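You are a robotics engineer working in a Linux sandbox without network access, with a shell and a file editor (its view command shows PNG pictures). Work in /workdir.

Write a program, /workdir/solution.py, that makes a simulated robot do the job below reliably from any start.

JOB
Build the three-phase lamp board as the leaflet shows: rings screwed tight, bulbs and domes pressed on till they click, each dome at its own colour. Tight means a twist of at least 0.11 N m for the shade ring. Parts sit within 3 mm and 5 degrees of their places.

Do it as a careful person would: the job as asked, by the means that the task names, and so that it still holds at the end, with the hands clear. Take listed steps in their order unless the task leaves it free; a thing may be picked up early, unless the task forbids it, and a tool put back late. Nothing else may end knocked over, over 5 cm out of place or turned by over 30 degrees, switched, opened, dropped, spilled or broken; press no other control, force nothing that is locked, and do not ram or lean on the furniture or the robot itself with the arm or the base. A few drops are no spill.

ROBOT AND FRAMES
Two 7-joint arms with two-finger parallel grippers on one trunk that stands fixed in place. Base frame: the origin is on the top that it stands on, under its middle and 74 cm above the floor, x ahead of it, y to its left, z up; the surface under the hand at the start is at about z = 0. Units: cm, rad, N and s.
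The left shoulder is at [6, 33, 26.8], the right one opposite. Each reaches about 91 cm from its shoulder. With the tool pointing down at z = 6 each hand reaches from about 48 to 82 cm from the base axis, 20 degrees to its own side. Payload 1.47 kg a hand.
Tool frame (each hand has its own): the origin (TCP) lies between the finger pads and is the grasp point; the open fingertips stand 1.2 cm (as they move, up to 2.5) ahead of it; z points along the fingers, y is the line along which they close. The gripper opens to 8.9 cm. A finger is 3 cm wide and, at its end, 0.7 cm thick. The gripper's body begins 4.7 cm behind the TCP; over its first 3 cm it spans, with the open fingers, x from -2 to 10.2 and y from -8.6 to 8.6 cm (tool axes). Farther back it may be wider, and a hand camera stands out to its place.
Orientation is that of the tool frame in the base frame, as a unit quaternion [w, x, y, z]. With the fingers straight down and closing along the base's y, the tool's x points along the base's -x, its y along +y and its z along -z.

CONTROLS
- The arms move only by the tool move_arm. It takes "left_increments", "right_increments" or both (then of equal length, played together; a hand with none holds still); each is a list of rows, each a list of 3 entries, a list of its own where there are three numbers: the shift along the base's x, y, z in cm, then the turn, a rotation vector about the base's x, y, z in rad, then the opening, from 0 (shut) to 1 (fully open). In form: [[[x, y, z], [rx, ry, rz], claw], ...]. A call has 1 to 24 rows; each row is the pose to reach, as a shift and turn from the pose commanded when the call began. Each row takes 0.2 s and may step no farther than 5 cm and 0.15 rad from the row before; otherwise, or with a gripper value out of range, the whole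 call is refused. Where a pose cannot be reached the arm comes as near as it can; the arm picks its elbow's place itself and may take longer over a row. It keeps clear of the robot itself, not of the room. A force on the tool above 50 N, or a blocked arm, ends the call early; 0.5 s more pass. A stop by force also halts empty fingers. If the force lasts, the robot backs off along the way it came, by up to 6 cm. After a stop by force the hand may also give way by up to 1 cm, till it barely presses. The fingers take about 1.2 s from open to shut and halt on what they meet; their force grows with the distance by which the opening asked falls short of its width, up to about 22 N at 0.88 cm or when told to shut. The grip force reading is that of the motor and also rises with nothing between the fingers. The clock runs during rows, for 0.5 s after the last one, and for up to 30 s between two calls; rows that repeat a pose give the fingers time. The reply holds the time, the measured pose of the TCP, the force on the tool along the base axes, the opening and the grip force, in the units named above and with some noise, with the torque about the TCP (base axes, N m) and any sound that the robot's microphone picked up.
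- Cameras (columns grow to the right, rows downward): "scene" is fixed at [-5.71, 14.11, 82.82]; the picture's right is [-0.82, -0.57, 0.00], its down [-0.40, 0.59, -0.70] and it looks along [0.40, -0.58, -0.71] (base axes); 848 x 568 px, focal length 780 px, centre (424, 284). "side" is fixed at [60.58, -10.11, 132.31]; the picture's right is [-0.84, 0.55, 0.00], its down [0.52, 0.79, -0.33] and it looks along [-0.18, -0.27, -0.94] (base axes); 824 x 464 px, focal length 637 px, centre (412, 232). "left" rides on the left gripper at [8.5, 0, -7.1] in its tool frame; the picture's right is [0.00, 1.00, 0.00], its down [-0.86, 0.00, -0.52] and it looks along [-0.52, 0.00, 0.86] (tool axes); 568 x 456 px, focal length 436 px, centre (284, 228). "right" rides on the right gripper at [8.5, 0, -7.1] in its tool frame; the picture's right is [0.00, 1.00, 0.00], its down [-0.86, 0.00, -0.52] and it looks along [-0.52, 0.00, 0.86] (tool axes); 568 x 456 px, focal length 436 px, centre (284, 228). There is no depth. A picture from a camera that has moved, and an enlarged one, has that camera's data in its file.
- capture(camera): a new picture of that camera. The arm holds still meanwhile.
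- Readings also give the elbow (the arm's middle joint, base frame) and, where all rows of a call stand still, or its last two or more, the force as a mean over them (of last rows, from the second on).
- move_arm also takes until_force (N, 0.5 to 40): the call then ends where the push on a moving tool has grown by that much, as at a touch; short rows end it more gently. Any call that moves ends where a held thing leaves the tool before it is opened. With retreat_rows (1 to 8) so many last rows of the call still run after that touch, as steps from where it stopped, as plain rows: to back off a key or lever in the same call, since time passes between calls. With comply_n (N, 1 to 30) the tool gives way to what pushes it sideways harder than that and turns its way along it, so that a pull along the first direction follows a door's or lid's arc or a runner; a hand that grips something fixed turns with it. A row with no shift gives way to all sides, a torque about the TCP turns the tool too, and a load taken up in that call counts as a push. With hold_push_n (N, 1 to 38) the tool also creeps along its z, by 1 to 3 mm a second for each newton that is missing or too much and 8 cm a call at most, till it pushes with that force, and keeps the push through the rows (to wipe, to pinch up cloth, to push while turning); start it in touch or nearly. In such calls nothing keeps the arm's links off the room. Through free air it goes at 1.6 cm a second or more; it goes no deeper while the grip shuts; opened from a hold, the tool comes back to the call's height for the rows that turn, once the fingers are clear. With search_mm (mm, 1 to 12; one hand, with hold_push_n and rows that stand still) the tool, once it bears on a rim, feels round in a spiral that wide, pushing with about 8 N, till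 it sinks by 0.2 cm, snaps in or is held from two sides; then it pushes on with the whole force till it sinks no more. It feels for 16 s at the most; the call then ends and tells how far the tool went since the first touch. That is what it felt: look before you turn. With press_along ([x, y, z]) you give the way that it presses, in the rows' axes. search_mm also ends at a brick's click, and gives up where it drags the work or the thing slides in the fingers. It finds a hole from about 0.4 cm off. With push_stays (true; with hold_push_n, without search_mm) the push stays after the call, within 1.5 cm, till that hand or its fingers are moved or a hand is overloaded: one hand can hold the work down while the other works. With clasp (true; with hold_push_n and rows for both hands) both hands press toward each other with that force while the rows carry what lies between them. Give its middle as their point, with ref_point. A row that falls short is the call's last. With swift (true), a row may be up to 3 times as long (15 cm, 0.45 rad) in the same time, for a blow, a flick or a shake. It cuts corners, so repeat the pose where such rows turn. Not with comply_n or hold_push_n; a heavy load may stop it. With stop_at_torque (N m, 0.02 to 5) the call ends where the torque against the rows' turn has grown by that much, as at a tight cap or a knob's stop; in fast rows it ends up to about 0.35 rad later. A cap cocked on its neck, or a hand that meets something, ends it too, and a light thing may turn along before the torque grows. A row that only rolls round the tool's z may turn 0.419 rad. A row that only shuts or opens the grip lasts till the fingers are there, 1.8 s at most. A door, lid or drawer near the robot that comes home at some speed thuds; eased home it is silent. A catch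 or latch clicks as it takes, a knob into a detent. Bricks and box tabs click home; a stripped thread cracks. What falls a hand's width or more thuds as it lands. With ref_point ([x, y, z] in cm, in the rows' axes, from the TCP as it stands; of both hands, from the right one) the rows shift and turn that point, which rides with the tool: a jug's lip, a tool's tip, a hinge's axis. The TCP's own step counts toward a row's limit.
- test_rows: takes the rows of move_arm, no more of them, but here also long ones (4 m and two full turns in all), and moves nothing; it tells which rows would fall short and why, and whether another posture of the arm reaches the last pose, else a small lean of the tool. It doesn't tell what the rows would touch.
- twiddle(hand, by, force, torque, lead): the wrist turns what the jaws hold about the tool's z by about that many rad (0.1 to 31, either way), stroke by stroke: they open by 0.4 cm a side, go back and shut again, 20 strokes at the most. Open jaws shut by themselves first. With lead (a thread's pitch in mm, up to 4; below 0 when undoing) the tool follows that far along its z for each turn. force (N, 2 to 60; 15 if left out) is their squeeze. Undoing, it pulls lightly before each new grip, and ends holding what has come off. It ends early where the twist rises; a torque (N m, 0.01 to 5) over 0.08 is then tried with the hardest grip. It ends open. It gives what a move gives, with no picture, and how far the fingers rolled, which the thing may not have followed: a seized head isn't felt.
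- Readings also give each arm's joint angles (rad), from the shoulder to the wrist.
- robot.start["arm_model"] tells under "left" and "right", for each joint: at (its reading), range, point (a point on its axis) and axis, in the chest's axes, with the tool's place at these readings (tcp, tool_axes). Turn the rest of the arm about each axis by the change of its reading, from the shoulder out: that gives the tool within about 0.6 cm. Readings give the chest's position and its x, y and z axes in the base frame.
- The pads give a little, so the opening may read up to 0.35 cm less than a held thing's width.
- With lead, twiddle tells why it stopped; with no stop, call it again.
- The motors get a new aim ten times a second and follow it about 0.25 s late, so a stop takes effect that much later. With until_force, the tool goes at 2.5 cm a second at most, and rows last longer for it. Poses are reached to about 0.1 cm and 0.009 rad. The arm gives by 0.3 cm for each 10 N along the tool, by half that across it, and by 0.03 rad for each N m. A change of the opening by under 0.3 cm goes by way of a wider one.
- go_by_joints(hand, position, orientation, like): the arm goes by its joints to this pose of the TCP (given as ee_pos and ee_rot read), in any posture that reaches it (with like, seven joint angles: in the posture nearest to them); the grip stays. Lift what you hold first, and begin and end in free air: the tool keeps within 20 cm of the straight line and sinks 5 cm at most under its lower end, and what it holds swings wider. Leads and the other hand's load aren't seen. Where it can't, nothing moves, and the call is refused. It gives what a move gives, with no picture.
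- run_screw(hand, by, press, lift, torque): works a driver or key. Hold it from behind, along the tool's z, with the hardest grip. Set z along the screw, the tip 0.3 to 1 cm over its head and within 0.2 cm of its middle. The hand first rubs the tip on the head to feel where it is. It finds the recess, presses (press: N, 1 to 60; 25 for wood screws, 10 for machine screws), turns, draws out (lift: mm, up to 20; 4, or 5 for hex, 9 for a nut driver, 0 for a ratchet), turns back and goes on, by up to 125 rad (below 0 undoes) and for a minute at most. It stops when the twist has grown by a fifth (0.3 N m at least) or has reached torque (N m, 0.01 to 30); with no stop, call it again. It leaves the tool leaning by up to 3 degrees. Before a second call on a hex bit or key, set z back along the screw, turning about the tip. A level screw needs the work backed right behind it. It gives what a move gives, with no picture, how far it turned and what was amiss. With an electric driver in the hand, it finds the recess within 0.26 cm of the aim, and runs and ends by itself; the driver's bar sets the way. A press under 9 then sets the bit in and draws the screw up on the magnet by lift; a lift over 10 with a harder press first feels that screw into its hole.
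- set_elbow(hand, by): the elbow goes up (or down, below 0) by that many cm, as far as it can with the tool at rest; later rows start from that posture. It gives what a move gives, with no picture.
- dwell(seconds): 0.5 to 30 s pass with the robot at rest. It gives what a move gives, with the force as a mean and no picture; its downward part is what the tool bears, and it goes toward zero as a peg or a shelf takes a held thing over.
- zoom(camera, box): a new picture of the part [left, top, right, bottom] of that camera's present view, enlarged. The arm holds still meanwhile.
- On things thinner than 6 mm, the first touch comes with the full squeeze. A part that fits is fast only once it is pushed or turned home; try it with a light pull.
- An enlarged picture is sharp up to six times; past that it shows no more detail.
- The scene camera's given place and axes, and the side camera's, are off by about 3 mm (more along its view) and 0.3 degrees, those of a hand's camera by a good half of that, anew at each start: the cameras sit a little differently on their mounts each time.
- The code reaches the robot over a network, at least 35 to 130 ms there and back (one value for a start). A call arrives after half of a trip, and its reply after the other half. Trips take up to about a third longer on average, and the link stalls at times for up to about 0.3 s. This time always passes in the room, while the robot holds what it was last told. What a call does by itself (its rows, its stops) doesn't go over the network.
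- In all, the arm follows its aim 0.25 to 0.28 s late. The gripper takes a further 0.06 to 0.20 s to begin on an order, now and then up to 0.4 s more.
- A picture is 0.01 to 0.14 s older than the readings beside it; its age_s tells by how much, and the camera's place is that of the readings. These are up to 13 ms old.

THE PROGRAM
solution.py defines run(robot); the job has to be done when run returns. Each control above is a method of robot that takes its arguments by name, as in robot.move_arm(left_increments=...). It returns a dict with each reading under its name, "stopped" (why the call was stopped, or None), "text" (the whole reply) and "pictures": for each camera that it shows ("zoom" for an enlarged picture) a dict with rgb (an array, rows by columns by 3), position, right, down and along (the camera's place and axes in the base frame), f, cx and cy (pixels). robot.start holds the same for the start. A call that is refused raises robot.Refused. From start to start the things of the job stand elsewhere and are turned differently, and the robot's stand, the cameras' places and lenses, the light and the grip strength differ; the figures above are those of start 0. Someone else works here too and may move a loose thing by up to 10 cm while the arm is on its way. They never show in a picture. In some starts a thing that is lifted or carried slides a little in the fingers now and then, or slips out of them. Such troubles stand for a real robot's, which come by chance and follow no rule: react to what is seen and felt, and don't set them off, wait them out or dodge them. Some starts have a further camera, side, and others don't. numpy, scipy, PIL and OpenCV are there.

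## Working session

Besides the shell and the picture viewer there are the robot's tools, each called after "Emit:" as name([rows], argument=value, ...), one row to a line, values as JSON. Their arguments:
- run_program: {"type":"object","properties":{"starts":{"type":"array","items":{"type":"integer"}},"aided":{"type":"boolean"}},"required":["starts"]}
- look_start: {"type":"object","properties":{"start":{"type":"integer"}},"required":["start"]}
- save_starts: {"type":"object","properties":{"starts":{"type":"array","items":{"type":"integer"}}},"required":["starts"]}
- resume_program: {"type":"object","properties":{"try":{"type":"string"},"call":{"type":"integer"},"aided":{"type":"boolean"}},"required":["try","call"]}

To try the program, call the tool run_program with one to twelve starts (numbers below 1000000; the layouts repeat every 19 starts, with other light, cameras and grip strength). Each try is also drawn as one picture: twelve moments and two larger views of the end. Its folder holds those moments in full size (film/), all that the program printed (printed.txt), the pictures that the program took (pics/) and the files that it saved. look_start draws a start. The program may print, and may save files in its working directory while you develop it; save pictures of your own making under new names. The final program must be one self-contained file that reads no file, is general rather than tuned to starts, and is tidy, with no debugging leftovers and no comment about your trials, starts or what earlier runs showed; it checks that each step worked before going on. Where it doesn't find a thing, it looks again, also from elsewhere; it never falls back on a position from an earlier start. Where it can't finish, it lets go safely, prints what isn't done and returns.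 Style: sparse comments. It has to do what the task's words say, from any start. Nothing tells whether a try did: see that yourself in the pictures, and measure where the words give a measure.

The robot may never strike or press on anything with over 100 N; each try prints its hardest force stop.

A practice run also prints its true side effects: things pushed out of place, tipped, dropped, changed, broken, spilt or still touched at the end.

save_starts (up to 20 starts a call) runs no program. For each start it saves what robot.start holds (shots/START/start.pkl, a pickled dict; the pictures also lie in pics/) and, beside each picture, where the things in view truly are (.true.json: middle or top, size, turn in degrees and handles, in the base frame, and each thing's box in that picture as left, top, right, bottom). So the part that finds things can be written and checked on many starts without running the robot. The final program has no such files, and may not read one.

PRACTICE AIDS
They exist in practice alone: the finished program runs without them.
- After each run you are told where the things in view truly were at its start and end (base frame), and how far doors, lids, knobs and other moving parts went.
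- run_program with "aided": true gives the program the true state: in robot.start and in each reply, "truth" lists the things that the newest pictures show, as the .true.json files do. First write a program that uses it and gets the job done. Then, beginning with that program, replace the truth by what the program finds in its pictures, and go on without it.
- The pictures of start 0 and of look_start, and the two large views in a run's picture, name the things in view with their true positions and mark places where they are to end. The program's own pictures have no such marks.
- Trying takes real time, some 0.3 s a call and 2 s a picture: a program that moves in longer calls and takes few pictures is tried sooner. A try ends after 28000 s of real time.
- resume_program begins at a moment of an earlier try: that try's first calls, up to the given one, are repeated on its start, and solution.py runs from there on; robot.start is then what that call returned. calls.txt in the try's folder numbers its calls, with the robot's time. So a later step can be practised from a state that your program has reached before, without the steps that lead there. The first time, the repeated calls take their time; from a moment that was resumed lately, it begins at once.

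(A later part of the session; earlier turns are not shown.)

```bash
cd /workdir && cat src/m5_job.py
```

```text
# ---------------------------------------------------------------- the job

# Width between the pads, opening to come down with, height of the fingertips on the part.
GRIP = {'plate': (5.6, 7.2, -0.45), 'ring': (3.95, 5.3, 0.25), 'bulb': (2.1, 3.5, 2.3),
        'dome': (3.35, 4.8, 2.0), 'bow': (1.4, 3.4, 10.6)}
# Height of a part's underside over its seat: clear of what it may first touch, and where the fit gets tight.
ENTRY = {'plate': 3.6, 'ring': 2.8, 'bulb': 2.8, 'dome': 5.2, 'bow': 4.2}
NARROW = {'plate': 1.7, 'ring': 0.9, 'bulb': 1.3, 'dome': 1.3, 'bow': 2.6}
CARRY = 13.2
APART = 4.6
RING_HOME, RING_GRIP, RING_OPENING = 4.4, 7.25, 5.0
TIGHT = 0.25
STILL = [0.0, 0.0, 0.0]
DOWN = [0.0, 0.0, -1.0]


@dataclass(frozen=True, order=True)
class Style:
    """A way to grasp: the tool's lean along the part, its shift, the slant of the way up, its lean across."""
    cost: float
    pitch: float = 0.0
    offset: float = 0.0
    slant: float = 0.0
    lean: float = 0.0


def grasp_styles(thing):
    """The plainest first."""
    kind = thing.kind
    if thing.askew():
        offsets = (-0.5, 0.5, -6, 6) if kind == 'plate' else (-APART / 2, APART / 2)
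        leans = (0, 0.3, -0.3) if kind == 'bow' and thing.middle()[2] > 1.6 else (0,)
        return sorted(Style(2 * abs(pitch) + 0.1 * abs(offset) + 2 * abs(lean), pitch, offset, 0, lean)
                      for pitch in (0, 0.2, -0.2) for offset in offsets for lean in leans)
    if thing.fallen:
        return [Style(0, -0.55, 0, 0.5), Style(0.1, 1.0), Style(0.2, 1.2), Style(0.4, -0.75, 0, 0.3), Style(0.6, 1.4)]
    offsets = (0, 6, -6) if kind == 'plate' else (0,)
    pitches = (0, 0.25) if kind == 'bow' else (0, 0.25, 0.5, 0.75)
    styles = [Style(2 * pitch + 0.1 * abs(offset) + 4 * slant, pitch, offset, slant)
              for pitch in pitches for offset in offsets for slant in ((0, 0.35) if pitch > 0.3 else (0,))]
    if kind not in LONG:
        styles += [Style(1.2, 0, 0.8), Style(1.2, 0, -0.8), Style(1.1, -0.2), Style(1.6, -0.2, 0.6)]
    return sorted(styles)


def hold_across(kind, offset, roll, depth, pitch=0.0):
    """The tool's pose in the frame of a long part, rolled about it, with the camera towards its nearer end."""
    rot = turn([roll, 0, 0]) @ facing(np.pi * (offset < 0), pitch)
    return [offset, 0, MIDDLE[kind]] + (depth - fingertip(GRIP[kind][0])) * rot[:, 2], rot


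def roll_of(hold):
    return np.arctan2(hold[1][1, 2], -hold[1][2, 2])


def grasp(thing, style):
    """The tool's pose in the frame of a part, set by the fingertips' corner that is nearest to its underside."""
    (width, _, height), pitch = GRIP[thing.kind], style.pitch
    if thing.askew():
        roll = np.arctan2(-thing.rot[2, 1], thing.rot[2, 2]) + style.lean
        depth = 0.4 if thing.kind == 'bow' else 0.05 + 2.7 * abs(np.sin(roll))
        return hold_across(thing.kind, style.offset, roll, depth - 0.7 * abs(pitch), pitch)
    if thing.kind in LONG:
        height = max(height - 0.5 * pitch, 0.1 - thing.pos[2])
    rot, side = facing(0, pitch), np.copysign(1, pitch)
    if thing.fallen:
        corner = np.array([side * (width / 2 - 0.3 - 3 * np.cos(pitch)), 0, 1.5])
    else:
        corner = np.array([style.offset - side * min(1.5, 0.25 / np.tan(abs(pitch) + 1e-6)), 0, height])
    return corner + 1.5 * side * rot[:, 0] - fingertip(width) * rot[:, 2], rot


def posed(place, hold):
    return place.at(hold[0]), place.rot @ hold[1]


def spun(place, hold):
    """The tool's poses for a part at `place` that is held as `hold`, over the part's symmetries."""
    count = 1 if place.askew() else 2 if place.fallen or place.kind in LONG else 24
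    return [posed(place, (rz(angle) @ hold[0], rz(angle) @ hold[1])) for angle in headings(count)]


def nearest(place, hold, rot):
    """Of those poses, the one that is turned least from `rot`."""
    if place.fallen or place.kind in LONG:
        return min(spun(place, hold), key=lambda pose: norm(rotvec(pose[1] @ rot.T)))
    between = place.rot.T @ rot @ hold[1].T
    spin = rz(np.arctan2(between[1, 0] - between[0, 1], between[0, 0] + between[1, 1]))
    return posed(place, (spin @ hold[0], spin @ hold[1]))


def square_up(thing, pos, across):
    """Fingers that shut round `pos` bring a part to their middle and turn it square to them."""
    if thing.askew():
        middle, along = thing.middle(), thing.rot[:, 0]
        displace(thing, np.r_[across * ((pos - middle) @ across), np.cross(across, along) * (across @ along)], middle)
    else:
        axis = unit(thing.rot[:, 2] - across * (across @ thing.rot[:, 2]))
        thing.pos = thing.pos + across * ((pos - thing.pos) @ across)
        thing.rot = np.column_stack([np.cross(axis, across), -across, axis])


@dataclass(eq=False)
class Grasp:
    score: float
    plans: list
    poses: list
    ways: list
    opening: float
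    style: Style
    need: float


class Job:
    def __init__(self, robot):
        self.room = Room()
        self.body = Body(robot, self.room)
        self.eyes = Eyes(self.body, self.room)
        self.fitted = {}
        self.turned = dict.fromkeys(HOLDERS, 0.0)
        self.hand = 'right'
        self.origin = None
        self.confirmed = False
        self.failures = 0
        self.barred = set()

    @property
    def board(self):
        return self.eyes.board

    def seat(self, kind, place):
        return Thing(kind, self.board.at([place, 0, SEAT[kind]]), self.board.rot)

    def holding(self, hand):
        part = self.body.part[hand]
        return bool(part) and self.body.width(hand) > 0.5 * GRIP[part.kind][0]

    def watch_board(self, pictures):
        """Measure the board again; False if the hand had to go and look for it."""
        if self.eyes.measure_board(pictures) or self.confirmed:
            self.confirmed = False
            return True
        before = self.board.copy()
        self.eyes.seek_board()
        self.confirmed = norm(self.board.at([10, 0, 0]) - before.at([10, 0, 0])) < 0.4
        return False

    # -- picking up

    def seat_plans(self, hand, seat, hold, need=1.0):
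        """Plans to stand over the seat with the part, and the tool's poses where it is let go."""
        poses = spun(seat, hold)
        pos, rot = poses[0]
        tips = pos[2] - fingertip(3) - np.abs(rot[2, :2]) @ [1.5, 3.5]
        short = max(0.0, BOARD_TOP + 0.9 - tips) * (seat.kind == 'plate')
        stops = [(pos + short * UP, rot) for pos, rot in poses]
        rise = (CARRY - seat.pos[2] - short) * UP
        load = load_balls(seat.kind, hold)
        swung = seat.kind in LONG and self.body.part[hand] is not None
        costs = [swung * norm(rotvec(rot @ self.body.rot(hand).T)) for _, rot in stops]
        return self.body.plans(hand, stops, GRIP[seat.kind][0] + 0.8, rise, load, costs=costs, need=need), stops

    def choose_grasp(self, thing, seat):
        """The hand and grasp that suit both the part's place and its seat; with less room if need be."""
        width, opening, _ = GRIP[thing.kind]
        for opening, need in ((opening, 1.0), (width + 0.9, 0.9), (width + 0.7, 0.3)):
            best = None
            for style in grasp_styles(thing):
                if best and best.score > 3.4 - style.cost:
                    break
                hold = grasp(thing, style)
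                poses = spun(thing, hold)
                ways = [UP - style.slant * unit(rot[:, 2] * [1, 1, 0]) for _, rot in poses]
                rises = (CARRY - thing.bottom()) * np.array(ways)
                costs = [self.eyes.crowding(thing, pos, rot, opening) for pos, rot in poses]
                for hand in HANDS:
                    if (hand, style, need) in self.barred:
                        continue
                    picks = self.body.plans(hand, poses, opening, rises, skip=[thing], costs=costs, need=need)
                    passed_on = thing.kind == 'bow' and thing.fallen
                    puts = picks if passed_on or not picks else self.seat_plans(hand, seat, hold, need)[0]
                    if puts:
                        score = min(picks[0].score, puts[0].score) - style.cost
                        score -= 0.5 * (hand not in self.eyes.calibrated)
                        if best is None or score > best.score:
                            best = Grasp(score, picks, poses, ways, opening, style, need)
            if best:
                log('  grasp', thing.kind, thing.pos, best.plans[0].hand, round(best.score, 1), best.style, opening, best.ways[0], np.round(best.plans[0].q, 2))  #D
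                return best
        self.barred.clear()
        raise Lost(f'the {thing.kind} cannot be reached')

    def reach_for(self, thing, seat):
        """Come down to just over a part, following it if it is moved. Gives the grasping pose and the way up."""
        body, eyes = self.body, self.eyes
        above = 3.0 if thing.askew() else HEIGHT[thing.kind] - GRIP[thing.kind][2] + 0.8
        unseen = 0
        for _ in range(8):
            chosen = self.choose_grasp(thing, seat)
            hand = self.hand = chosen.plans[0].hand
            eyes.calibrate(hand)
            body.set_width(hand, chosen.opening)
            try:
                choice = body.take(chosen.plans, chosen.poses).choice
            except NoWay:
                self.barred.add((hand, chosen.style, chosen.need))
                log('  NoWay', chosen.style)  #D
                continue
            (pos, rot), way, hover = chosen.poses[choice], chosen.ways[choice], body.pos(hand)
            pictures = [eyes.shoot(hand, 'hover_' + thing.kind)]
            if not eyes.refine(thing, pictures):
                raise Lost(f'the {thing.kind} is not where it was')
            goal = nearest(thing, grasp(thing, chosen.style), rot)
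            if norm(goal[0] - pos) > 1.0 or norm(rotvec(goal[1] @ rot.T)) > 0.15:
                continue
            pos, rot = goal
            body.move(hand, pos + above * way, rot)
            body.settle(hand, pos + above * way, rot, 0.12)
            if eyes.confirm(thing, pictures + [eyes.shoot(hand, 'low_' + thing.kind)]) or unseen:
                pos, rot = nearest(thing, grasp(thing, chosen.style), rot)
                body.settle(hand, pos + above * way, rot, 0.12)
                return pos, rot, way
            unseen += 1
            body.move(hand, hover)
        raise Trouble(f'the hand does not get to the {thing.kind}')

    def pick(self, thing, seat):
        """Take a part up to carrying height."""
        body = self.body
        pos, rot, way = self.reach_for(thing, seat)
        hand = self.hand
        width, spare = GRIP[thing.kind][0], 0.6 * thing.askew()
        if body.move(hand, pos - spare * UP, rot, step=0.4, until_force=5):
            if body.pos(hand)[2] > pos[2] + 0.25:
                raise Lost(f'the fingers met something beside the {thing.kind}')
            if spare:
                body.move(hand, body.pos(hand) + (fingertip(width) - fingertip(body.width(hand)) + 0.05) * UP)
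        body.set_width(hand, 0)
        feel(body, hand, f'grip {body.pos(hand) - pos}')  #D
        if abs(body.width(hand) - width) > 0.3 + spare / 2:
            raise Lost(f'the fingers did not close on the {thing.kind}')
        pos, rot = body.pos(hand), body.rot(hand)
        square_up(thing, pos, rot[:, 1])
        self.origin = thing.copy()
        self.room.things.remove(thing)
        thing.fallen = False
        body.attach(hand, thing)
        body.move(hand, pos + 1.5 * UP, rot, step=0.5)
        body.move(hand, pos + (CARRY - self.origin.bottom()) * way, rot)

    def meet(self, hold):
        """Hold the bow out in free air, and bring the other hand to just before the place where it is to take it."""
        body, giver, taker = self.body, self.hand, OTHER[self.hand]
        rots = [rz(yaw) @ turn([roll, 0, 0]) for yaw in headings(8) for roll in headings(12)]
        places = [Thing('bow', (x, 0, z) - BOW_BAR * rot[:, 2], rot) for x, z in ((32, 32), (42, 36)) for rot in rots]
        gives, takes = ([posed(place, each) for place in places] for each in (body.hold[giver], hold))
        backs = [[-9 * rot[:, 2] for _, rot in poses] for poses in (gives, takes)]
        scores = {plan.choice: plan.score for plan in body.plans(taker, takes, body.width(taker), backs[1])[::-1]}
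        plans = body.plans(giver, gives, body.width(giver), backs[0], body.load[giver])
        plans = [plan for plan in plans if plan.choice in scores]
        plans.sort(key=lambda plan: -plan.score - scores[plan.choice])
        body.move(giver, *gives[body.take(plans, gives).choice])
        pos, rot = posed(body.part[giver], hold)
        for plan in body.plans(taker, [(pos - 9 * rot[:, 2], rot)], body.width(taker), other=body.joints(giver))[:3]:
            if body.travel(taker, plan.q) and body.in_reach(taker, pos, rot):
                return pos, rot
        raise NoWay('the hands do not get to each other')

    def hand_over(self, seat):
        """Pass the bow on: to be held from above if the other hand can then seat it, else to be passed back."""
        body, giver, taker = self.body, self.hand, OTHER[self.hand]
        (width, opening, _), (pos, rot), roll = GRIP['bow'], body.hold[giver], roll_of(body.hold[giver])
        along = pos[0] + 2 * rot[0, 2]
        offset = along - np.copysign(APART, along)
        hold = hold_across('bow', offset, 0.0, 1.0)
        if abs(roll) > 1.0 and self.seat_plans(taker, seat, hold)[0]:
            self.eyes.calibrate(taker)
        else:
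            hold = hold_across('bow', offset, -np.copysign(np.pi / 2, roll), 1.0)
        body.set_width(taker, opening + 0.6)
        pos, rot = self.meet(hold)
        log('  hand over', giver, round(roll, 2), round(offset, 1), round(roll_of(hold), 2), pos, rot[:, 2])  #D
        try:
            body.move(taker, pos - 2.5 * rot[:, 2], rot)
            body.settle(taker, pos - 2.5 * rot[:, 2], rot, 0.12)
            if not body.move(taker, pos, rot, step=0.4, until_force=5):
                body.set_width(taker, 0)
            feel(body, taker, f'taken {body.pos(taker) - pos}')  #D
            if abs(body.width(taker) - width) > 0.3:
                raise Trouble('the other hand does not get hold of the bow')
            body.attach(taker, body.detach(giver))
            self.hand = taker
        finally:
            free = OTHER[self.hand]
            body.set_width(free, opening)
            body.move(free, body.pos(free) - 9 * body.rot(free)[:, 2], step=1.0)

    # -- putting on

    def check_hold(self, hand, pictures, from_side=False):
        """Measure the part in the fingers, more thoroughly if it has slid there."""
        eyes, kind = self.eyes, self.body.part[hand].kind
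        if not self.holding(hand):
            raise Lost(f'the {kind} has slipped out')
        before = self.body.part[hand]
        moved = None if from_side else eyes.measure_hold(hand, pictures)
        if moved is None or moved > 0.3:
            self.body.attach(hand, before)
            if kind != 'ring':
                pictures = pictures + eyes.side_looks(hand)
            if eyes.measure_hold(hand, pictures, slid=True) is None:
                raise Trouble(f'the {kind} is not seen in the fingers')

    def bring(self, hand, place):
        """Carry the part to just over its seat; gives the tool's pose with the part on the seat."""
        body, eyes, kind = self.body, self.eyes, self.body.part[hand].kind

        def goal():
            return nearest(self.seat(kind, place), body.hold[hand], body.rot(hand))

        for attempt in range(5):
            for need in (1.0, 0.3):
                plans, stops = self.seat_plans(hand, self.seat(kind, place), body.hold[hand], need)
                if plans:
                    break
            body.take(plans, stops)
            hover, planned = body.pos(hand), goal()
            pictures = [eyes.shoot(hand, 'over_' + kind)]
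            if not self.watch_board(pictures):
                continue
            self.check_hold(hand, pictures)
            pos, rot = goal()
            if norm(pos - planned[0]) > 1.5 or norm(rotvec(rot @ planned[1].T)) > 0.15:
                continue
            entry = ENTRY[kind] * UP
            body.move(hand, pos + entry, rot, step=1.0)
            body.settle(hand, pos + entry, rot)
            pictures = [eyes.shoot(hand, 'entry_' + kind)]
            if eyes.measure_board(pictures, 0.5) or attempt:
                self.check_hold(hand, pictures, from_side=kind == 'bow')
                pos, rot = goal()
                body.settle(hand, pos + entry, rot)
                return pos, rot
            body.move(hand, hover)
        raise Trouble('the board keeps moving')

    def lower(self, hand, pos, rot, heights):
        """Go down in stages, so that the arm's drift is taken out on the way; True if something is touched."""
        for height in heights:
            touched = self.body.move(hand, pos + height * UP, rot, step=0.2, until_force=3)
            feel(self.body, hand, f'lower {self.body.pos(hand) - pos}')  #D
            if touched:
                return True
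        return self.body.state[hand + '_wrist_force'][2] > 2

    def insert(self, hand, pos, rot):
        """Lower the part onto its seat, feeling for the way where it catches."""
        body, kind = self.body, self.body.part[hand].kind

        def height():
            return body.pos(hand)[2] - pos[2]

        def press(force, rows, **options):
            body.play(hand, [[STILL, STILL, 0]] * rows, hold_push_n=force, press_along=DOWN, **options)
            feel(body, hand, f'insert {body.pos(hand) - pos}')  #D

        body.heard = ''
        if not self.lower(hand, pos, rot, [*(NARROW[kind] + np.array([1.2, 0.8, 0.45, 0.15])), -0.6]):
            raise Trouble(f'the {kind} met nothing at its seat')
        feel(body, hand, f'insert {body.pos(hand) - pos}')  #D
        if kind == 'bow' and height() > NARROW[kind] + 0.15 and self.failures < 2:
            raise Trouble('the legs of the bow miss their holes')
        slack = 1.1 + 4 * abs(rot[2, 1]) if kind == 'plate' else 0.45
        caught = height() > slack
        for attempt in range(7):
            if height() < slack:
                break
            if attempt % 2:
                press(8, 2, search_mm=4)
            else:
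                press(8, 6)
        else:
            raise Trouble(f'the {kind} does not go on')
        if kind == 'bow' and caught:
            self.check_hold(hand, [self.eyes.shoot(hand, 'seated_bow')], from_side=True)
            if norm(body.part[hand].pos - self.seat(kind, 0).pos) > 0.6:
                raise Trouble('the legs of the bow are not in their holes')
        if kind in ('bulb', 'dome'):
            for force in (11, 16, 22):
                press(force, 5)
                if 'snap' in body.heard:
                    break
            else:
                raise Trouble(f'the {kind} does not click')
            body.move(hand, body.pos(hand) + 0.4 * UP)

    def let_go(self, hand, width, rise):
        body = self.body
        part = body.part[hand] and body.detach(hand)
        body.set_width(hand, width + 1.0)
        body.move(hand, body.pos(hand) + 2 * UP, step=0.7)
        body.move(hand, body.pos(hand) + (rise - 2) * UP)
        return part

    def inspect(self, part, hand):
        """How far a part on the board stands above its seat, looking again from elsewhere if in doubt."""
        pictures = [self.eyes.shoot(hand, 'done_' + part.kind)]
        if self.watch_board(pictures):
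            height = self.eyes.height_over(part, pictures)
            if height is not None and height < 0.3:
                return height
        pictures = self.eyes.view(part.pos, 24, (-0.2, 0.0))
        self.watch_board(pictures)
        self.confirmed = False
        return self.eyes.height_over(part, pictures)

    def fit(self, kind, place):
        """Put a part on; a part that is in the hand already is used."""
        colour = self.eyes.labels[place] if kind == 'dome' else ''
        seat = self.seat(kind, place)
        if not self.body.part[self.hand]:
            things = [thing for thing in self.room.all(kind) if not thing.fitted and thing.colour == colour]
            if not things:
                raise Lost(f'the {colour or "next"} {kind} is not in sight')
            self.pick(min(things, key=lambda thing: norm(thing.pos - seat.pos)), seat)
        while kind == 'bow' and abs(roll_of(self.body.hold[self.hand])) > 0.3:
            self.hand_over(seat)
        hand = self.hand
        self.insert(hand, *self.bring(hand, place))
        part, seat = self.let_go(hand, GRIP[kind][0], CARRY - SEAT[kind]), self.seat(kind, place)
        part.pos, part.rot, part.fitted = seat.pos, seat.rot, True
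        self.room.things.append(part)
        if kind in ('bulb', 'dome'):
            self.eyes.measure_board([self.eyes.shoot(hand, 'done_' + kind)])
        else:
            height = self.inspect(part, hand)
            if height is None:
                self.room.things.remove(part)
                raise Lost(f'the {kind} is not on its seat')
            if height > 0.4:
                part.pos, part.fitted = part.pos + height * UP, False
                raise Trouble(f'the {kind} stands too high')
        self.fitted[kind, place] = part

    # -- screwing

    def plan_strokes(self, ring):
        """Hand, posture over the ring and length of a clockwise stroke from there."""
        body, best = self.body, None
        poses = [(ring.pos * [1, 1, 0] + RING_GRIP * UP, facing(heading)) for heading in headings(8)]
        for hand in (self.hand, OTHER[self.hand]):
            arm, other = body.arms[hand], body.rest[OTHER[hand]]
            for plan in body.plans(hand, poses, RING_OPENING, 8 * UP, skip=[ring])[:8]:
                pos, rot = poses[plan.choice]
                low = np.repeat(arm.solve(pos[None], rot[None], plan.q[None])[0], 58, 0)
                low[:, 6] = arm.sign * np.linspace(-2.85, 2.85, 58)
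                gap = body.clearance(hand, low, RING_OPENING, skip=[ring], other=other)
                high = np.c_[np.tile(plan.q[:6], (58, 1)), low[:, 6]]
                gap = np.minimum(gap, body.clearance(hand, high, RING_OPENING, other=other))
                for steps in (19, 14, 9):
                    worst = np.lib.stride_tricks.sliding_window_view(np.minimum(gap, 2.0), steps + 2).min(1)
                    first = np.argmax(worst - 0.02 * np.abs(high[:len(worst), 6] - body.joints(hand)[6]))
                    score = worst[first] + 0.1 * steps + 0.5 * plan.score + 0.4 * (hand == self.hand)
                    if worst[first] > 1 and (best is None or score > best[0]):
                        best = score, hand, high[first], 0.1 * steps
        if best is None:
            raise Trouble('there is no room to turn the ring')
        return best[1:]

    def tighten(self, kind, place):
        body, eyes, ring = self.body, self.eyes, self.fitted[kind, place]
        for _ in range(4):
            hand, q, stroke = self.plan_strokes(ring)
            self.hand = hand
            eyes.calibrate(hand)
            body.set_width(hand, RING_OPENING)
            body.take([Plan(hand, 0, q, 0)])
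            if self.watch_board([eyes.shoot(hand, 'tighten')]):
                break
        else:
            raise Trouble('the board keeps moving')
        pos, rot = self.board.at([place, 0, RING_GRIP]), facing(heading_of(body.rot(hand)))
        body.move(hand, pos + 2.6 * UP, rot)
        body.settle(hand, pos + 2.6 * UP, rot, 0.1)
        if body.move(hand, pos, rot, step=0.4, until_force=4):
            raise Trouble('the fingers do not get down beside the ring')
        count = int(np.ceil(stroke / 0.08))
        rows = [[STILL, [0, 0, -stroke * k / count], 0] for k in range(1, count + 1)]
        seated = False
        for _ in range(int(20 / stroke) + 4):
            body.settle(hand, pos, rot, 0.1)
            body.set_width(hand, 0)
            if abs(body.width(hand) - GRIP[kind][0]) > 0.25:
                raise Trouble('the fingers did not close on the ring')
            if seated and self.snug(hand, stroke):
                break
            seated = not seated and body.play(hand, rows, hold_push_n=6, stop_at_torque=0.12)
            self.turned[place] += wrap(heading_of(rot) - heading_of(body.rot(hand)))
            feel(body, hand, f'stroke {self.turned[place]:.1f} {seated}')  #D
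            body.set_width(hand, RING_OPENING)
            body.move(hand, pos, rot)
        else:
            raise Trouble('the ring does not get tight')
        self.let_go(hand, GRIP[kind][0], CARRY - RING_HOME)
        ring.pos[2] = RING_HOME
        height = self.inspect(ring, hand)
        if self.turned[place] < 11 and (height is None or height > 0.2):
            raise Trouble('the ring is not screwed home')

    def snug(self, hand, stroke):
        """Turn on in small steps, pressing so that the board stays put; True once the twist is there."""
        body, twists = self.body, [0.0] * 4
        for _ in range(int(stroke / 0.05)):
            body.play(hand, [[STILL, [0, 0, -0.05], 0]] * 2, hold_push_n=9)
            twists.append(body.twist(hand))
            feel(body, hand, 'snug')  #D
            if body.pos(hand)[2] < RING_GRIP - 0.35:
                return False
            if (twists[-1] > TIGHT and twists[-2] > TIGHT - 0.06) or np.mean(twists[-4:]) > TIGHT - 0.07:
                return True
        return False

    # -- the whole

    def withdraw(self):
        """Bring the working hand up, with its part if it still has it."""
        body, hand = self.body, self.hand
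        if body.part[hand] and not self.holding(hand):
            body.detach(hand)
        part = body.part[hand]
        rise = CARRY - part.bottom() if part else 17 - body.pos(hand)[2]
        if not part and body.claw[hand] == 0:
            body.set_width(hand, body.width(hand) + 1.2)
        if rise > 0.5:
            body.move(hand, body.pos(hand) + rise * UP, step=1.0)

    def put_back(self):
        """Set the held part down where it was taken from; as it was there, if the hand can turn it so."""
        body, hand = self.body, self.hand
        part, place, load = body.part[hand], self.origin, body.load[hand]
        poses = spun(place, body.hold[hand])
        below = max(fingertip(body.width(hand)) + 0.5, (load[:, 2] + load[:, 3]).max())
        over = np.r_[place.middle()[:2], place.bottom() + below]
        others = [(over + height * UP, facing(heading)) for height in (0, 3) for heading in headings(8)]
        poses, costs = poses + others, [0] * len(poses) + [5] * 8 + [9] * 8
        rise = (CARRY - place.bottom()) * UP
        plans = body.plans(hand, poses, GRIP[part.kind][0] + 1, rise, load, costs=costs, need=0.3)
        pos, rot = poses[body.take(plans, poses).choice]
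        if not body.move(hand, pos + 4.5 * UP, rot, step=1.0, until_force=5):
            body.settle(hand, pos + 4.5 * UP, rot)
            body.move(hand, pos - 0.5 * UP, rot, step=0.25, until_force=3)
        self.let_go(hand, GRIP[part.kind][0], CARRY)
        self.room.things.append(Thing(part.kind, place.pos, place.rot, part.colour, place.fallen))

    def attempt(self, step, *arguments):
        """Run a step, setting things right and trying again when it fails; True if it worked."""
        lost = False
        self.barred.clear()
        for self.failures in range(8):
            try:
                if self.failures:
                    held = self.body.part[self.hand]
                    self.withdraw()
                    lost |= bool(held) and not self.body.part[self.hand]
                    if self.body.part[self.hand] and (lost or self.failures % 3 == 0):
                        self.put_back()
                    if lost:
                        self.eyes.survey()
                        lost = False
                log('STEP', step.__name__, arguments)  #D
                step(*arguments)
                return True
            except Exception as trouble:
                print('Trouble:', trouble)
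                if not isinstance(trouble, Trouble): log('EXCEPTION', __import__('traceback').format_exc())  #D
                log('TROUBLE', trouble)  #D
                lost |= isinstance(trouble, Lost)
        return False

    def leave(self):
        self.withdraw()
        if self.body.part[self.hand]:
            self.put_back()
        for hand in HANDS:
            self.body.park(hand)

    def build(self):
        steps = [(self.fit, 'plate', 0.0)]
        for place in HOLDERS:
            steps += [(self.fit, 'ring', place), (self.tighten, 'ring', place)]
        steps += [(self.fit, kind, place) for kind in ('bulb', 'dome') for place in HOLDERS]
        steps += [(self.fit, 'bow', 0.0)]
        if self.attempt(self.eyes.explore):
            while steps and self.attempt(*steps[0]):
                del steps[0]
        self.attempt(self.leave)
        for step, kind, place in steps:
            print(f'Not done: {step.__name__} the {kind} at {place:+.0f} cm along the board')
        if not steps:
            print('The lamp board is built.')


def run(robot):
    Job(robot).build()
```

```bash
cd /workdir && cat src/m4_eyes.py
```

```text
def view_poses(target, distance, pitches, count=12):
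    """Tool poses from which the hand's camera looks at the target; at a pitch of 0.54 it looks straight down."""
    rots = [facing(heading, pitch) for pitch in pitches for heading in headings(count)]
    return [(target - rot @ (CAMERA_AT + distance * CAMERA_ALONG), rot) for rot in rots]


def freedoms_in(rot, shift, spin):
    """Freedoms along and about the axes of a frame."""
    freedoms = np.zeros((6, 6))
    freedoms[:3, :3], freedoms[3:, 3:] = (rot * shift).T, (rot * spin).T
    return freedoms


def apparent(thing, picture, others):
    """Where a picture with an inexact camera shows a thing; None if it does not."""
    guide, freedoms = thing.copy(), np.diag([0.5, 0.5, 1.2, 0, 0, 0.05])[[0, 1, 2, 5]]
    search(guide, [picture], on_table(1.5, 0.05), others)
    search(guide, [picture], freedoms[:3], others)
    match = fit(guide, [picture], freedoms, others, reaches=(10, 8, 6, 4, 3, 2))
    DEV['match'] = np.array([match.share, match.visible])  #D
    return guide if match.share > 0.6 and match.visible > 0.1 else None


class Eyes:
    """Takes pictures and keeps the room's list of things true to them."""

    def __init__(self, body, room):
        self.body, self.room = body, room
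        self.mounts, self.greys = {}, {}
        self.calibrated = set()
        self.labels = None
        self.bare = None
        first = {camera: self.develop(camera, data) for camera, data in body.robot.start['pictures'].items()}
        self.first_pictures = [picture for camera, picture in first.items() if len(self.greys[camera][0]) > 60]
        DEV['mounts'] = self.mounts  #D

    @property
    def board(self):
        return self.room.all('board')[0]

    def in_view(self):
        return self.room.things + [part for part in self.body.part.values() if part]

    def develop(self, camera, data):
        """A picture that knows where the robot hides the room, with colours relative to the table's."""
        body = self.body
        picture = Picture(data, self.mounts.setdefault(camera, np.zeros(6)))
        balls = [MAST, beads((-7, 0, 6, 4), (4.5, 0, 6, 3), 4)]
        for hand in HANDS:
            width, tool = body.width(hand), Thing('tool', body.pos(hand), body.rot(hand))
            (centres,), radii, keep, link = body.arms[hand].balls(body.joints(hand)[None], width)
            shown = (link < 7) | ((keep > 0.45) & (hand != camera))
            balls.append(np.c_[centres, radii + 0.5][shown])
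            picture.covers.append((tool, [faces(piece) for piece in finger_pieces(width)]))
        picture.blind_to(np.vstack(balls))
        greys = self.greys.setdefault(camera, [])
        if len(greys) < 10:
            greys.append(table_samples(picture, self.room))
        picture.hues -= commonest(np.vstack(greys)).astype(np.float32)
        table = np.abs(picture.hues[..., 1] - picture.hues[..., 2]) < 0.05
        if table.mean() > 0.1:
            picture.hues[..., 0] -= np.median(picture.hues[..., 0][table])
        return picture

    def shoot(self, camera, tag=''):
        self.body.call('dwell', seconds=0.5)
        data = self.body.call('capture', camera=camera)['pictures'][camera]
        dump(self.body, data, camera, tag)  #D
        return self.develop(camera, data)

    def view(self, target, distance, pitches=(0.54, 0.3)):
        """A picture of the target from above, if a hand gets there. A hand that holds a part takes it itself."""
        body = self.body
        poses = view_poses(np.array(target, float), distance, pitches)
        costs = [0.5 * abs(rot[1, 0]) + 3 * (np.sin(pitches[0]) - rot[2, 0]) for _, rot in poses]
        for hand in [hand for hand in HANDS if body.part[hand]] or ('right', 'left'):
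            plans = body.plans(hand, poses, FULL_WIDTH, load=body.load[hand], costs=costs)
            if plans:
                if not body.part[hand] and body.claw[hand] < 1:
                    body.set_width(hand, FULL_WIDTH)
                body.take(plans)
                return [self.shoot(hand, 'view')]
        return []

    def overview(self, shifted=False):
        spots = (((12, 35), (32, 33), (48, 35), (32, 10), (12, 12), (32, 62), (10, 60), (50, 60)) if shifted
                 else ((22, 20), (42, 18), (42, 48), (20, 50)))
        return [picture for x, y in spots for picture in self.view((x, self.room.right_edge + y, 0), 42)]

    # -- the first look

    def explore(self):
        """Map the room, find the board and read its labels."""
        body, room = self.body, self.room
        pictures = self.first_pictures
        map_room(room, pictures)
        if not all(body.hop('right', q) for q in body.way_from_shelf()):
            raise NoWay('the right arm does not get away from the shelf')
        for attempt in range(3):
            log('  room', room.right_edge, room.far_wall, np.round(room.leaflets, 1).tolist())  #D
            body.choose_rest()
            edge, close = room.right_edge, self.overview(attempt == 1)
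            pictures = pictures + close
            self.bare = map_room(room, pictures)
            boards = find('board', '', close, room, [])
            if boards and room.right_edge > edge - 8:
                break
        if not boards:
            raise Trouble('the board is not in sight')
        log('  room', room.right_edge, room.far_wall, np.round(room.leaflets, 1).tolist())  #D
        room.things[:] = boards[:1]
        self.labels = label_colours(self.board, self.calibrate('right') + close)
        if not self.labels:
            raise Trouble('the labels cannot be read')
        log('  labels', self.labels)  #D
        self.survey(close)
        room.unknown = []
        body.choose_rest()

    def calibrate(self, hand):
        """Find how the hand's camera sits on its mount, from views of the board from opposite sides."""
        if hand in self.calibrated:
            return []
        body, board, mount = self.body, self.board, self.mounts[hand]
        body.set_width(hand, FULL_WIDTH)
        for _ in range(3):
            used, guides, others = [], {}, self.room.things[1:]
            for pitch, distance in ((0.0, 21), (0.45, 22), (0.0, 26), (0.2, 20)):
                poses = view_poses(board.at([0, 0, 6]), distance, [pitch])
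                costs = [sum(1.5 * np.cos(heading_of(rot) - heading) for heading in used)
                         + abs(rot[:, 0] @ board.rot[:, 0]) for _, rot in poses]
                plans = body.plans(hand, poses, FULL_WIDTH, costs=costs)
                if plans:
                    used.append(heading_of(poses[body.take(plans).choice][1]))
                    picture = self.shoot(hand, 'calib')
                    if guide := apparent(board, picture, others):
                        guides[picture] = guide
            pictures, probe = list(guides), board.copy()
            if len(pictures) == len(used):
                for reaches, guide in (((10,), guides), ((6, 4, 3, 2, 2), None)):
                    match = fit(probe, pictures, on_table(0.5, 0.05), others, None, mount, reaches, guide)
                log('  calibrated', hand, len(pictures), mount[:3], np.degrees(mount[3:]), round(match.share, 2), versus(probe))  #D
                if match.share > 0.8 or not pictures:
                    self.move_board(probe)
                    self.calibrated.add(hand)
                    return pictures
                mount[:] = 0
            self.seek_board()
        raise Trouble(f'the {hand} camera does not show the board as it should')

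    # -- loose things

    def find_bow(self, pictures, known):
        """The bow, if it stands in the holes of its stand or of the board."""
        for thing in known[::-1]:
            if z := {'stand': FLOORS['bow'][0], 'board': SEAT['bow']}.get(thing.kind):
                bow = Thing('bow', thing.pos + z * UP, thing.rot)
                if locate(bow, pictures, known) or locate(bow, self.view(bow.at([0, 0, 8]), 34, (0.3, 0.0)), known):
                    return [bow]
        return []

    def find_propped(self, kind, pictures, known):
        """The plate or the bow however it has fallen, from closer pictures of the likely places."""
        tried = []
        for glimpse, eye in glimpses(kind, pictures):
            place = glimpse.middle()
            if len(tried) < 4 and all(norm((place - other)[:2]) > 3 for other in tried):
                tried.append(place)
                target = np.r_[place[:2], PROPPED]
                close = [picture for pitch in (0.54, 0.1, 0.95) for picture in self.view(target, 36, [pitch])]
                thing = propped(kind, glimpse, eye, close + pictures, known)
                seen = locate(thing, close, known)
                log('  propped', place, len(close), DEV['match'], versus(thing))  #D
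                if seen:
                    return [thing]
        return []

    def take_stock(self, pictures, fallen):
        """List the loose things anew; True if all that are still needed were found."""
        room = self.room
        fitted = [thing for thing in room.things if thing.fitted]
        known = [self.board] + fitted
        away = fitted + [part for part in self.body.part.values() if part]
        complete = True
        for kind, colour, count in [('plate', '', 1), ('stand', '', 1), *[('dome', name, 1) for name in COLOURS],
                                    ('bulb', '', 3), ('ring', '', 3), ('bow', '', 1)]:
            count -= sum((thing.kind, thing.colour) == (kind, colour) for thing in away)
            if not count:
                continue
            found = self.find_bow(pictures, known) if kind == 'bow' else find(kind, colour, pictures, room, known, fallen)
            if fallen and (kind == 'plate' or kind == 'bow' and not found):
                found = self.find_propped(kind, pictures, known) or found
            found = found[:count]
            complete &= len(found) == count
            known += found or [thing for thing in room.all(kind) if kind in ('stand', 'bow') and not thing.fitted]
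            for thing in found: log('  stock', versus(thing))  #D
            if len(found) < count: log('  stock MISSING', colour, kind, count - len(found))  #D
        room.things[:] = known
        return complete

    def survey(self, pictures=None):
        """Take stock, from more places if something is missing."""
        again = not pictures
        if again:
            pictures = self.overview()
            self.refind_board(pictures)
        if not self.take_stock(pictures, fallen=again):
            self.take_stock(pictures + self.overview(shifted=True), fallen=True)

    def refine(self, thing, pictures, reach=1.0):
        """Measure a loose thing again, or find it near by; True if it is seen."""
        if locate(thing, pictures, self.room.things, reach):
            log('  refine', DEV['match'], versus(thing))  #D
            return True
        log('  refine FAILED', DEV['match'], versus(thing))  #D
        known = [other for other in self.room.things if other is not thing]
        near = [] if thing.kind == 'bow' else find(thing.kind, thing.colour, pictures, self.room, known, thing.fallen)
        for other in near[:1]:
            thing.pos, thing.rot = other.pos, other.rot
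            log('  found again', versus(thing))  #D
        return bool(near)

    def confirm(self, thing, pictures):
        """True if the last picture shows a loose thing where it is thought to be. All of them tell what it stands on."""
        probe, others = thing.copy(), [other for other in self.room.things if other is not thing]
        seen = locate(probe, pictures[-1:], others, 0.6, 0.8)
        log('  confirm', DEV['match'], probe.pos - thing.pos, versus(probe))  #D
        if not seen or norm(probe.pos - thing.pos) > 0.8:
            return False
        if len(FLOORS[thing.kind]) > 1 and not thing.fallen:
            settled = on_its_floor(probe, pictures, others)
            if locate(settled, pictures[-1:], others, 0.4, 0.8):
                probe = settled
        thing.pos, thing.rot = probe.pos, probe.rot
        return True

    def crowding(self, thing, pos, rot, opening):
        """A cost for anything but bare table under the fingers."""
        if thing.kind != 'ring':
            return 0.0
        tips = block(np.linspace(-1.5, 1.5, 5), np.outer((1, -1), (0.3, 0.7, 1.1)).ravel(), [fingertip(opening)])
        x, y, _ = (pos + (tips + [0, opening / 2, 0] * np.sign(tips)) @ rot.T).T
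        return 3 * np.mean(~self.bare[np.searchsorted(XS, x) - 1, np.searchsorted(YS, y) - 1])

    # -- the board

    def move_board(self, place):
        """Set the board's place, and with it that of the parts on it."""
        board = self.board
        for thing in self.room.things[:0:-1]:
            if thing.fitted:
                thing.pos, thing.rot = place.at(board.local(thing.pos)), place.rot @ board.rot.T @ thing.rot
        board.pos, board.rot = place.pos, place.rot

    def measure_board(self, pictures, reach=0.8):
        """True if the board is seen about where it is thought to be."""
        probe, others = self.board.copy(), self.in_view()[1:]
        if not locate(probe, pictures, others, reach):
            log('  board FAILED', DEV['match'], versus(probe))  #D
            return False
        log('  board', DEV['match'], 'moved', probe.pos - self.board.pos, versus(probe))  #D
        self.move_board(probe)
        return True

    def refind_board(self, pictures):
        if self.measure_board(pictures):
            return True
        for guess in blobs('board', '', pictures):
            flip = np.pi if guess.rot[:, 0] @ self.board.rot[:, 0] < 0 else 0
            before = self.board.copy()
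            self.move_board(Thing('board', guess.pos, guess.rot @ rz(flip)))
            if self.measure_board(pictures, 1.6):
                return True
            self.move_board(before)
        return False

    def seek_board(self):
        if any(self.body.part.values()):
            found = self.refind_board(self.view(self.board.pos, 34, (0.0, 0.3)))
        else:
            found = self.refind_board(self.view(self.board.pos, 42)) or self.refind_board(self.overview())
        if not found:
            raise Lost('the board is not in sight')

    def height_over(self, part, pictures):
        """How far a part on the board is above where it is thought to be; None if it is not seen there."""
        probe = part.copy()
        others = [other for other in self.in_view() if other is not part]
        spin = {'plate': (0.03, 0.03, 0.003), 'bow': (0.04, 0.01, 0.003)}.get(part.kind, (1e-6,) * 3)
        freedoms = freedoms_in(part.rot, (0.06, 0.06, 0.5), spin)
        search(probe, pictures, 2 * freedoms[[2, 3]], others)
        match = fit(probe, pictures, freedoms, others)
        colour = colour_fits(probe, pictures, others)
        ends = block((-10, 10) if part.kind in LONG else [0], [0], [0])
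        log('  check', round(match.share, 2), round(match.visible, 2), round(colour, 2), match.doubt[2].round(2), (probe.at(ends) - part.at(ends))[:, 2], versus(probe))  #D
        if match.share < 0.55 or colour < 0.5:
            return None
        return (probe.at(ends) - part.at(ends))[:, 2].max()

    # -- a part in the hand

    def measure_hold(self, hand, pictures, slid=False):
        """Measure how the part sits in the fingers. Gives how far it has moved there, or None if it is not seen."""
        body, part, others = self.body, self.body.part[hand], self.room.things
        tool = body.rot(hand)
        pads = body.pos(hand) + (fingertip(body.width(hand)) - 0.9) * tool[:, 2]
        slide, roll = [0, 2, 4], [3]
        if slid:
            freedoms = freedoms_in(tool, (0.5, 0.15, 0.5), (0.1 if part.kind in LONG else 0.02, 0.08, 0.015))
            orders = [[], [slide, roll, slide]] + [[roll, slide, roll]] * (part.kind in LONG)
        else:
            freedoms, orders = freedoms_in(tool, (0.04, 0.1, 0.15), (0.006, 0.004, 0.01)), [[]]
        tries = []
        for order in orders:
            probe = part.copy()
            for chosen in order:
                search(probe, pictures, 2.2 * freedoms[chosen], others, pads)
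            match = fit(probe, pictures, freedoms, others, pads, reaches=(6, 4, 3, 2))
            tries.append((match.share - 0.06 * bool(order), match, probe))
        _, match, probe = max(tries, key=lambda entry: entry[0])
        moved = norm(probe.pos - part.pos) + 3 * norm(rotvec(probe.rot @ part.rot.T))
        log('  hold', slid, round(match.share, 2), round(match.visible, 2), (probe.pos - part.pos) @ tool, np.degrees(rotvec(probe.rot @ part.rot.T) @ tool), versus(probe))  #D
        if match.share < 0.62:
            return None
        body.attach(hand, probe)
        return moved

    def side_looks(self, hand):
        """Two slanting pictures of the held part by the other hand, each set right on the board in it."""
        body, part, helper = self.body, self.body.part[hand], OTHER[hand]
        target = part.at([0, 0, 3.0 if part.kind == 'bow' else 0.0])
        poses = view_poses(target, 32 if part.kind in LONG else 25, (-0.2, -0.45, 1.25, 1.5), 18)
        slants = np.array([rot @ CAMERA_ALONG @ body.rot(hand)[:, 0] for _, rot in poses])
        pictures = []
        for slant in (0.55, -0.55):
            plans = body.plans(helper, poses, body.width(helper), costs=6 * np.abs(slants - slant), other=body.joints(hand))
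            if any(body.travel(helper, plan.q) for plan in plans[:12:3]):
                pictures.append(self.shoot(helper, 'side'))
                self.set_right(pictures[-1])
                log('  side look', DEV['match'], pictures[-1].mount - self.mounts[helper], pictures[-1].pose()[1][:, 2])  #D
        body.park(helper)
        return pictures

    def set_right(self, picture):
        """Correct a picture's camera pose so that the board appears where it is known to be."""
        picture.mount = picture.mount.copy()
        others = self.in_view()[1:]
        if guide := apparent(self.board, picture, others):
            for reaches, guides in (((10,), {picture: guide}), ((3, 2), None)):
                fit(self.board.copy(), [picture], on_table(0.001), others, None, picture.mount, reaches, guides)
```

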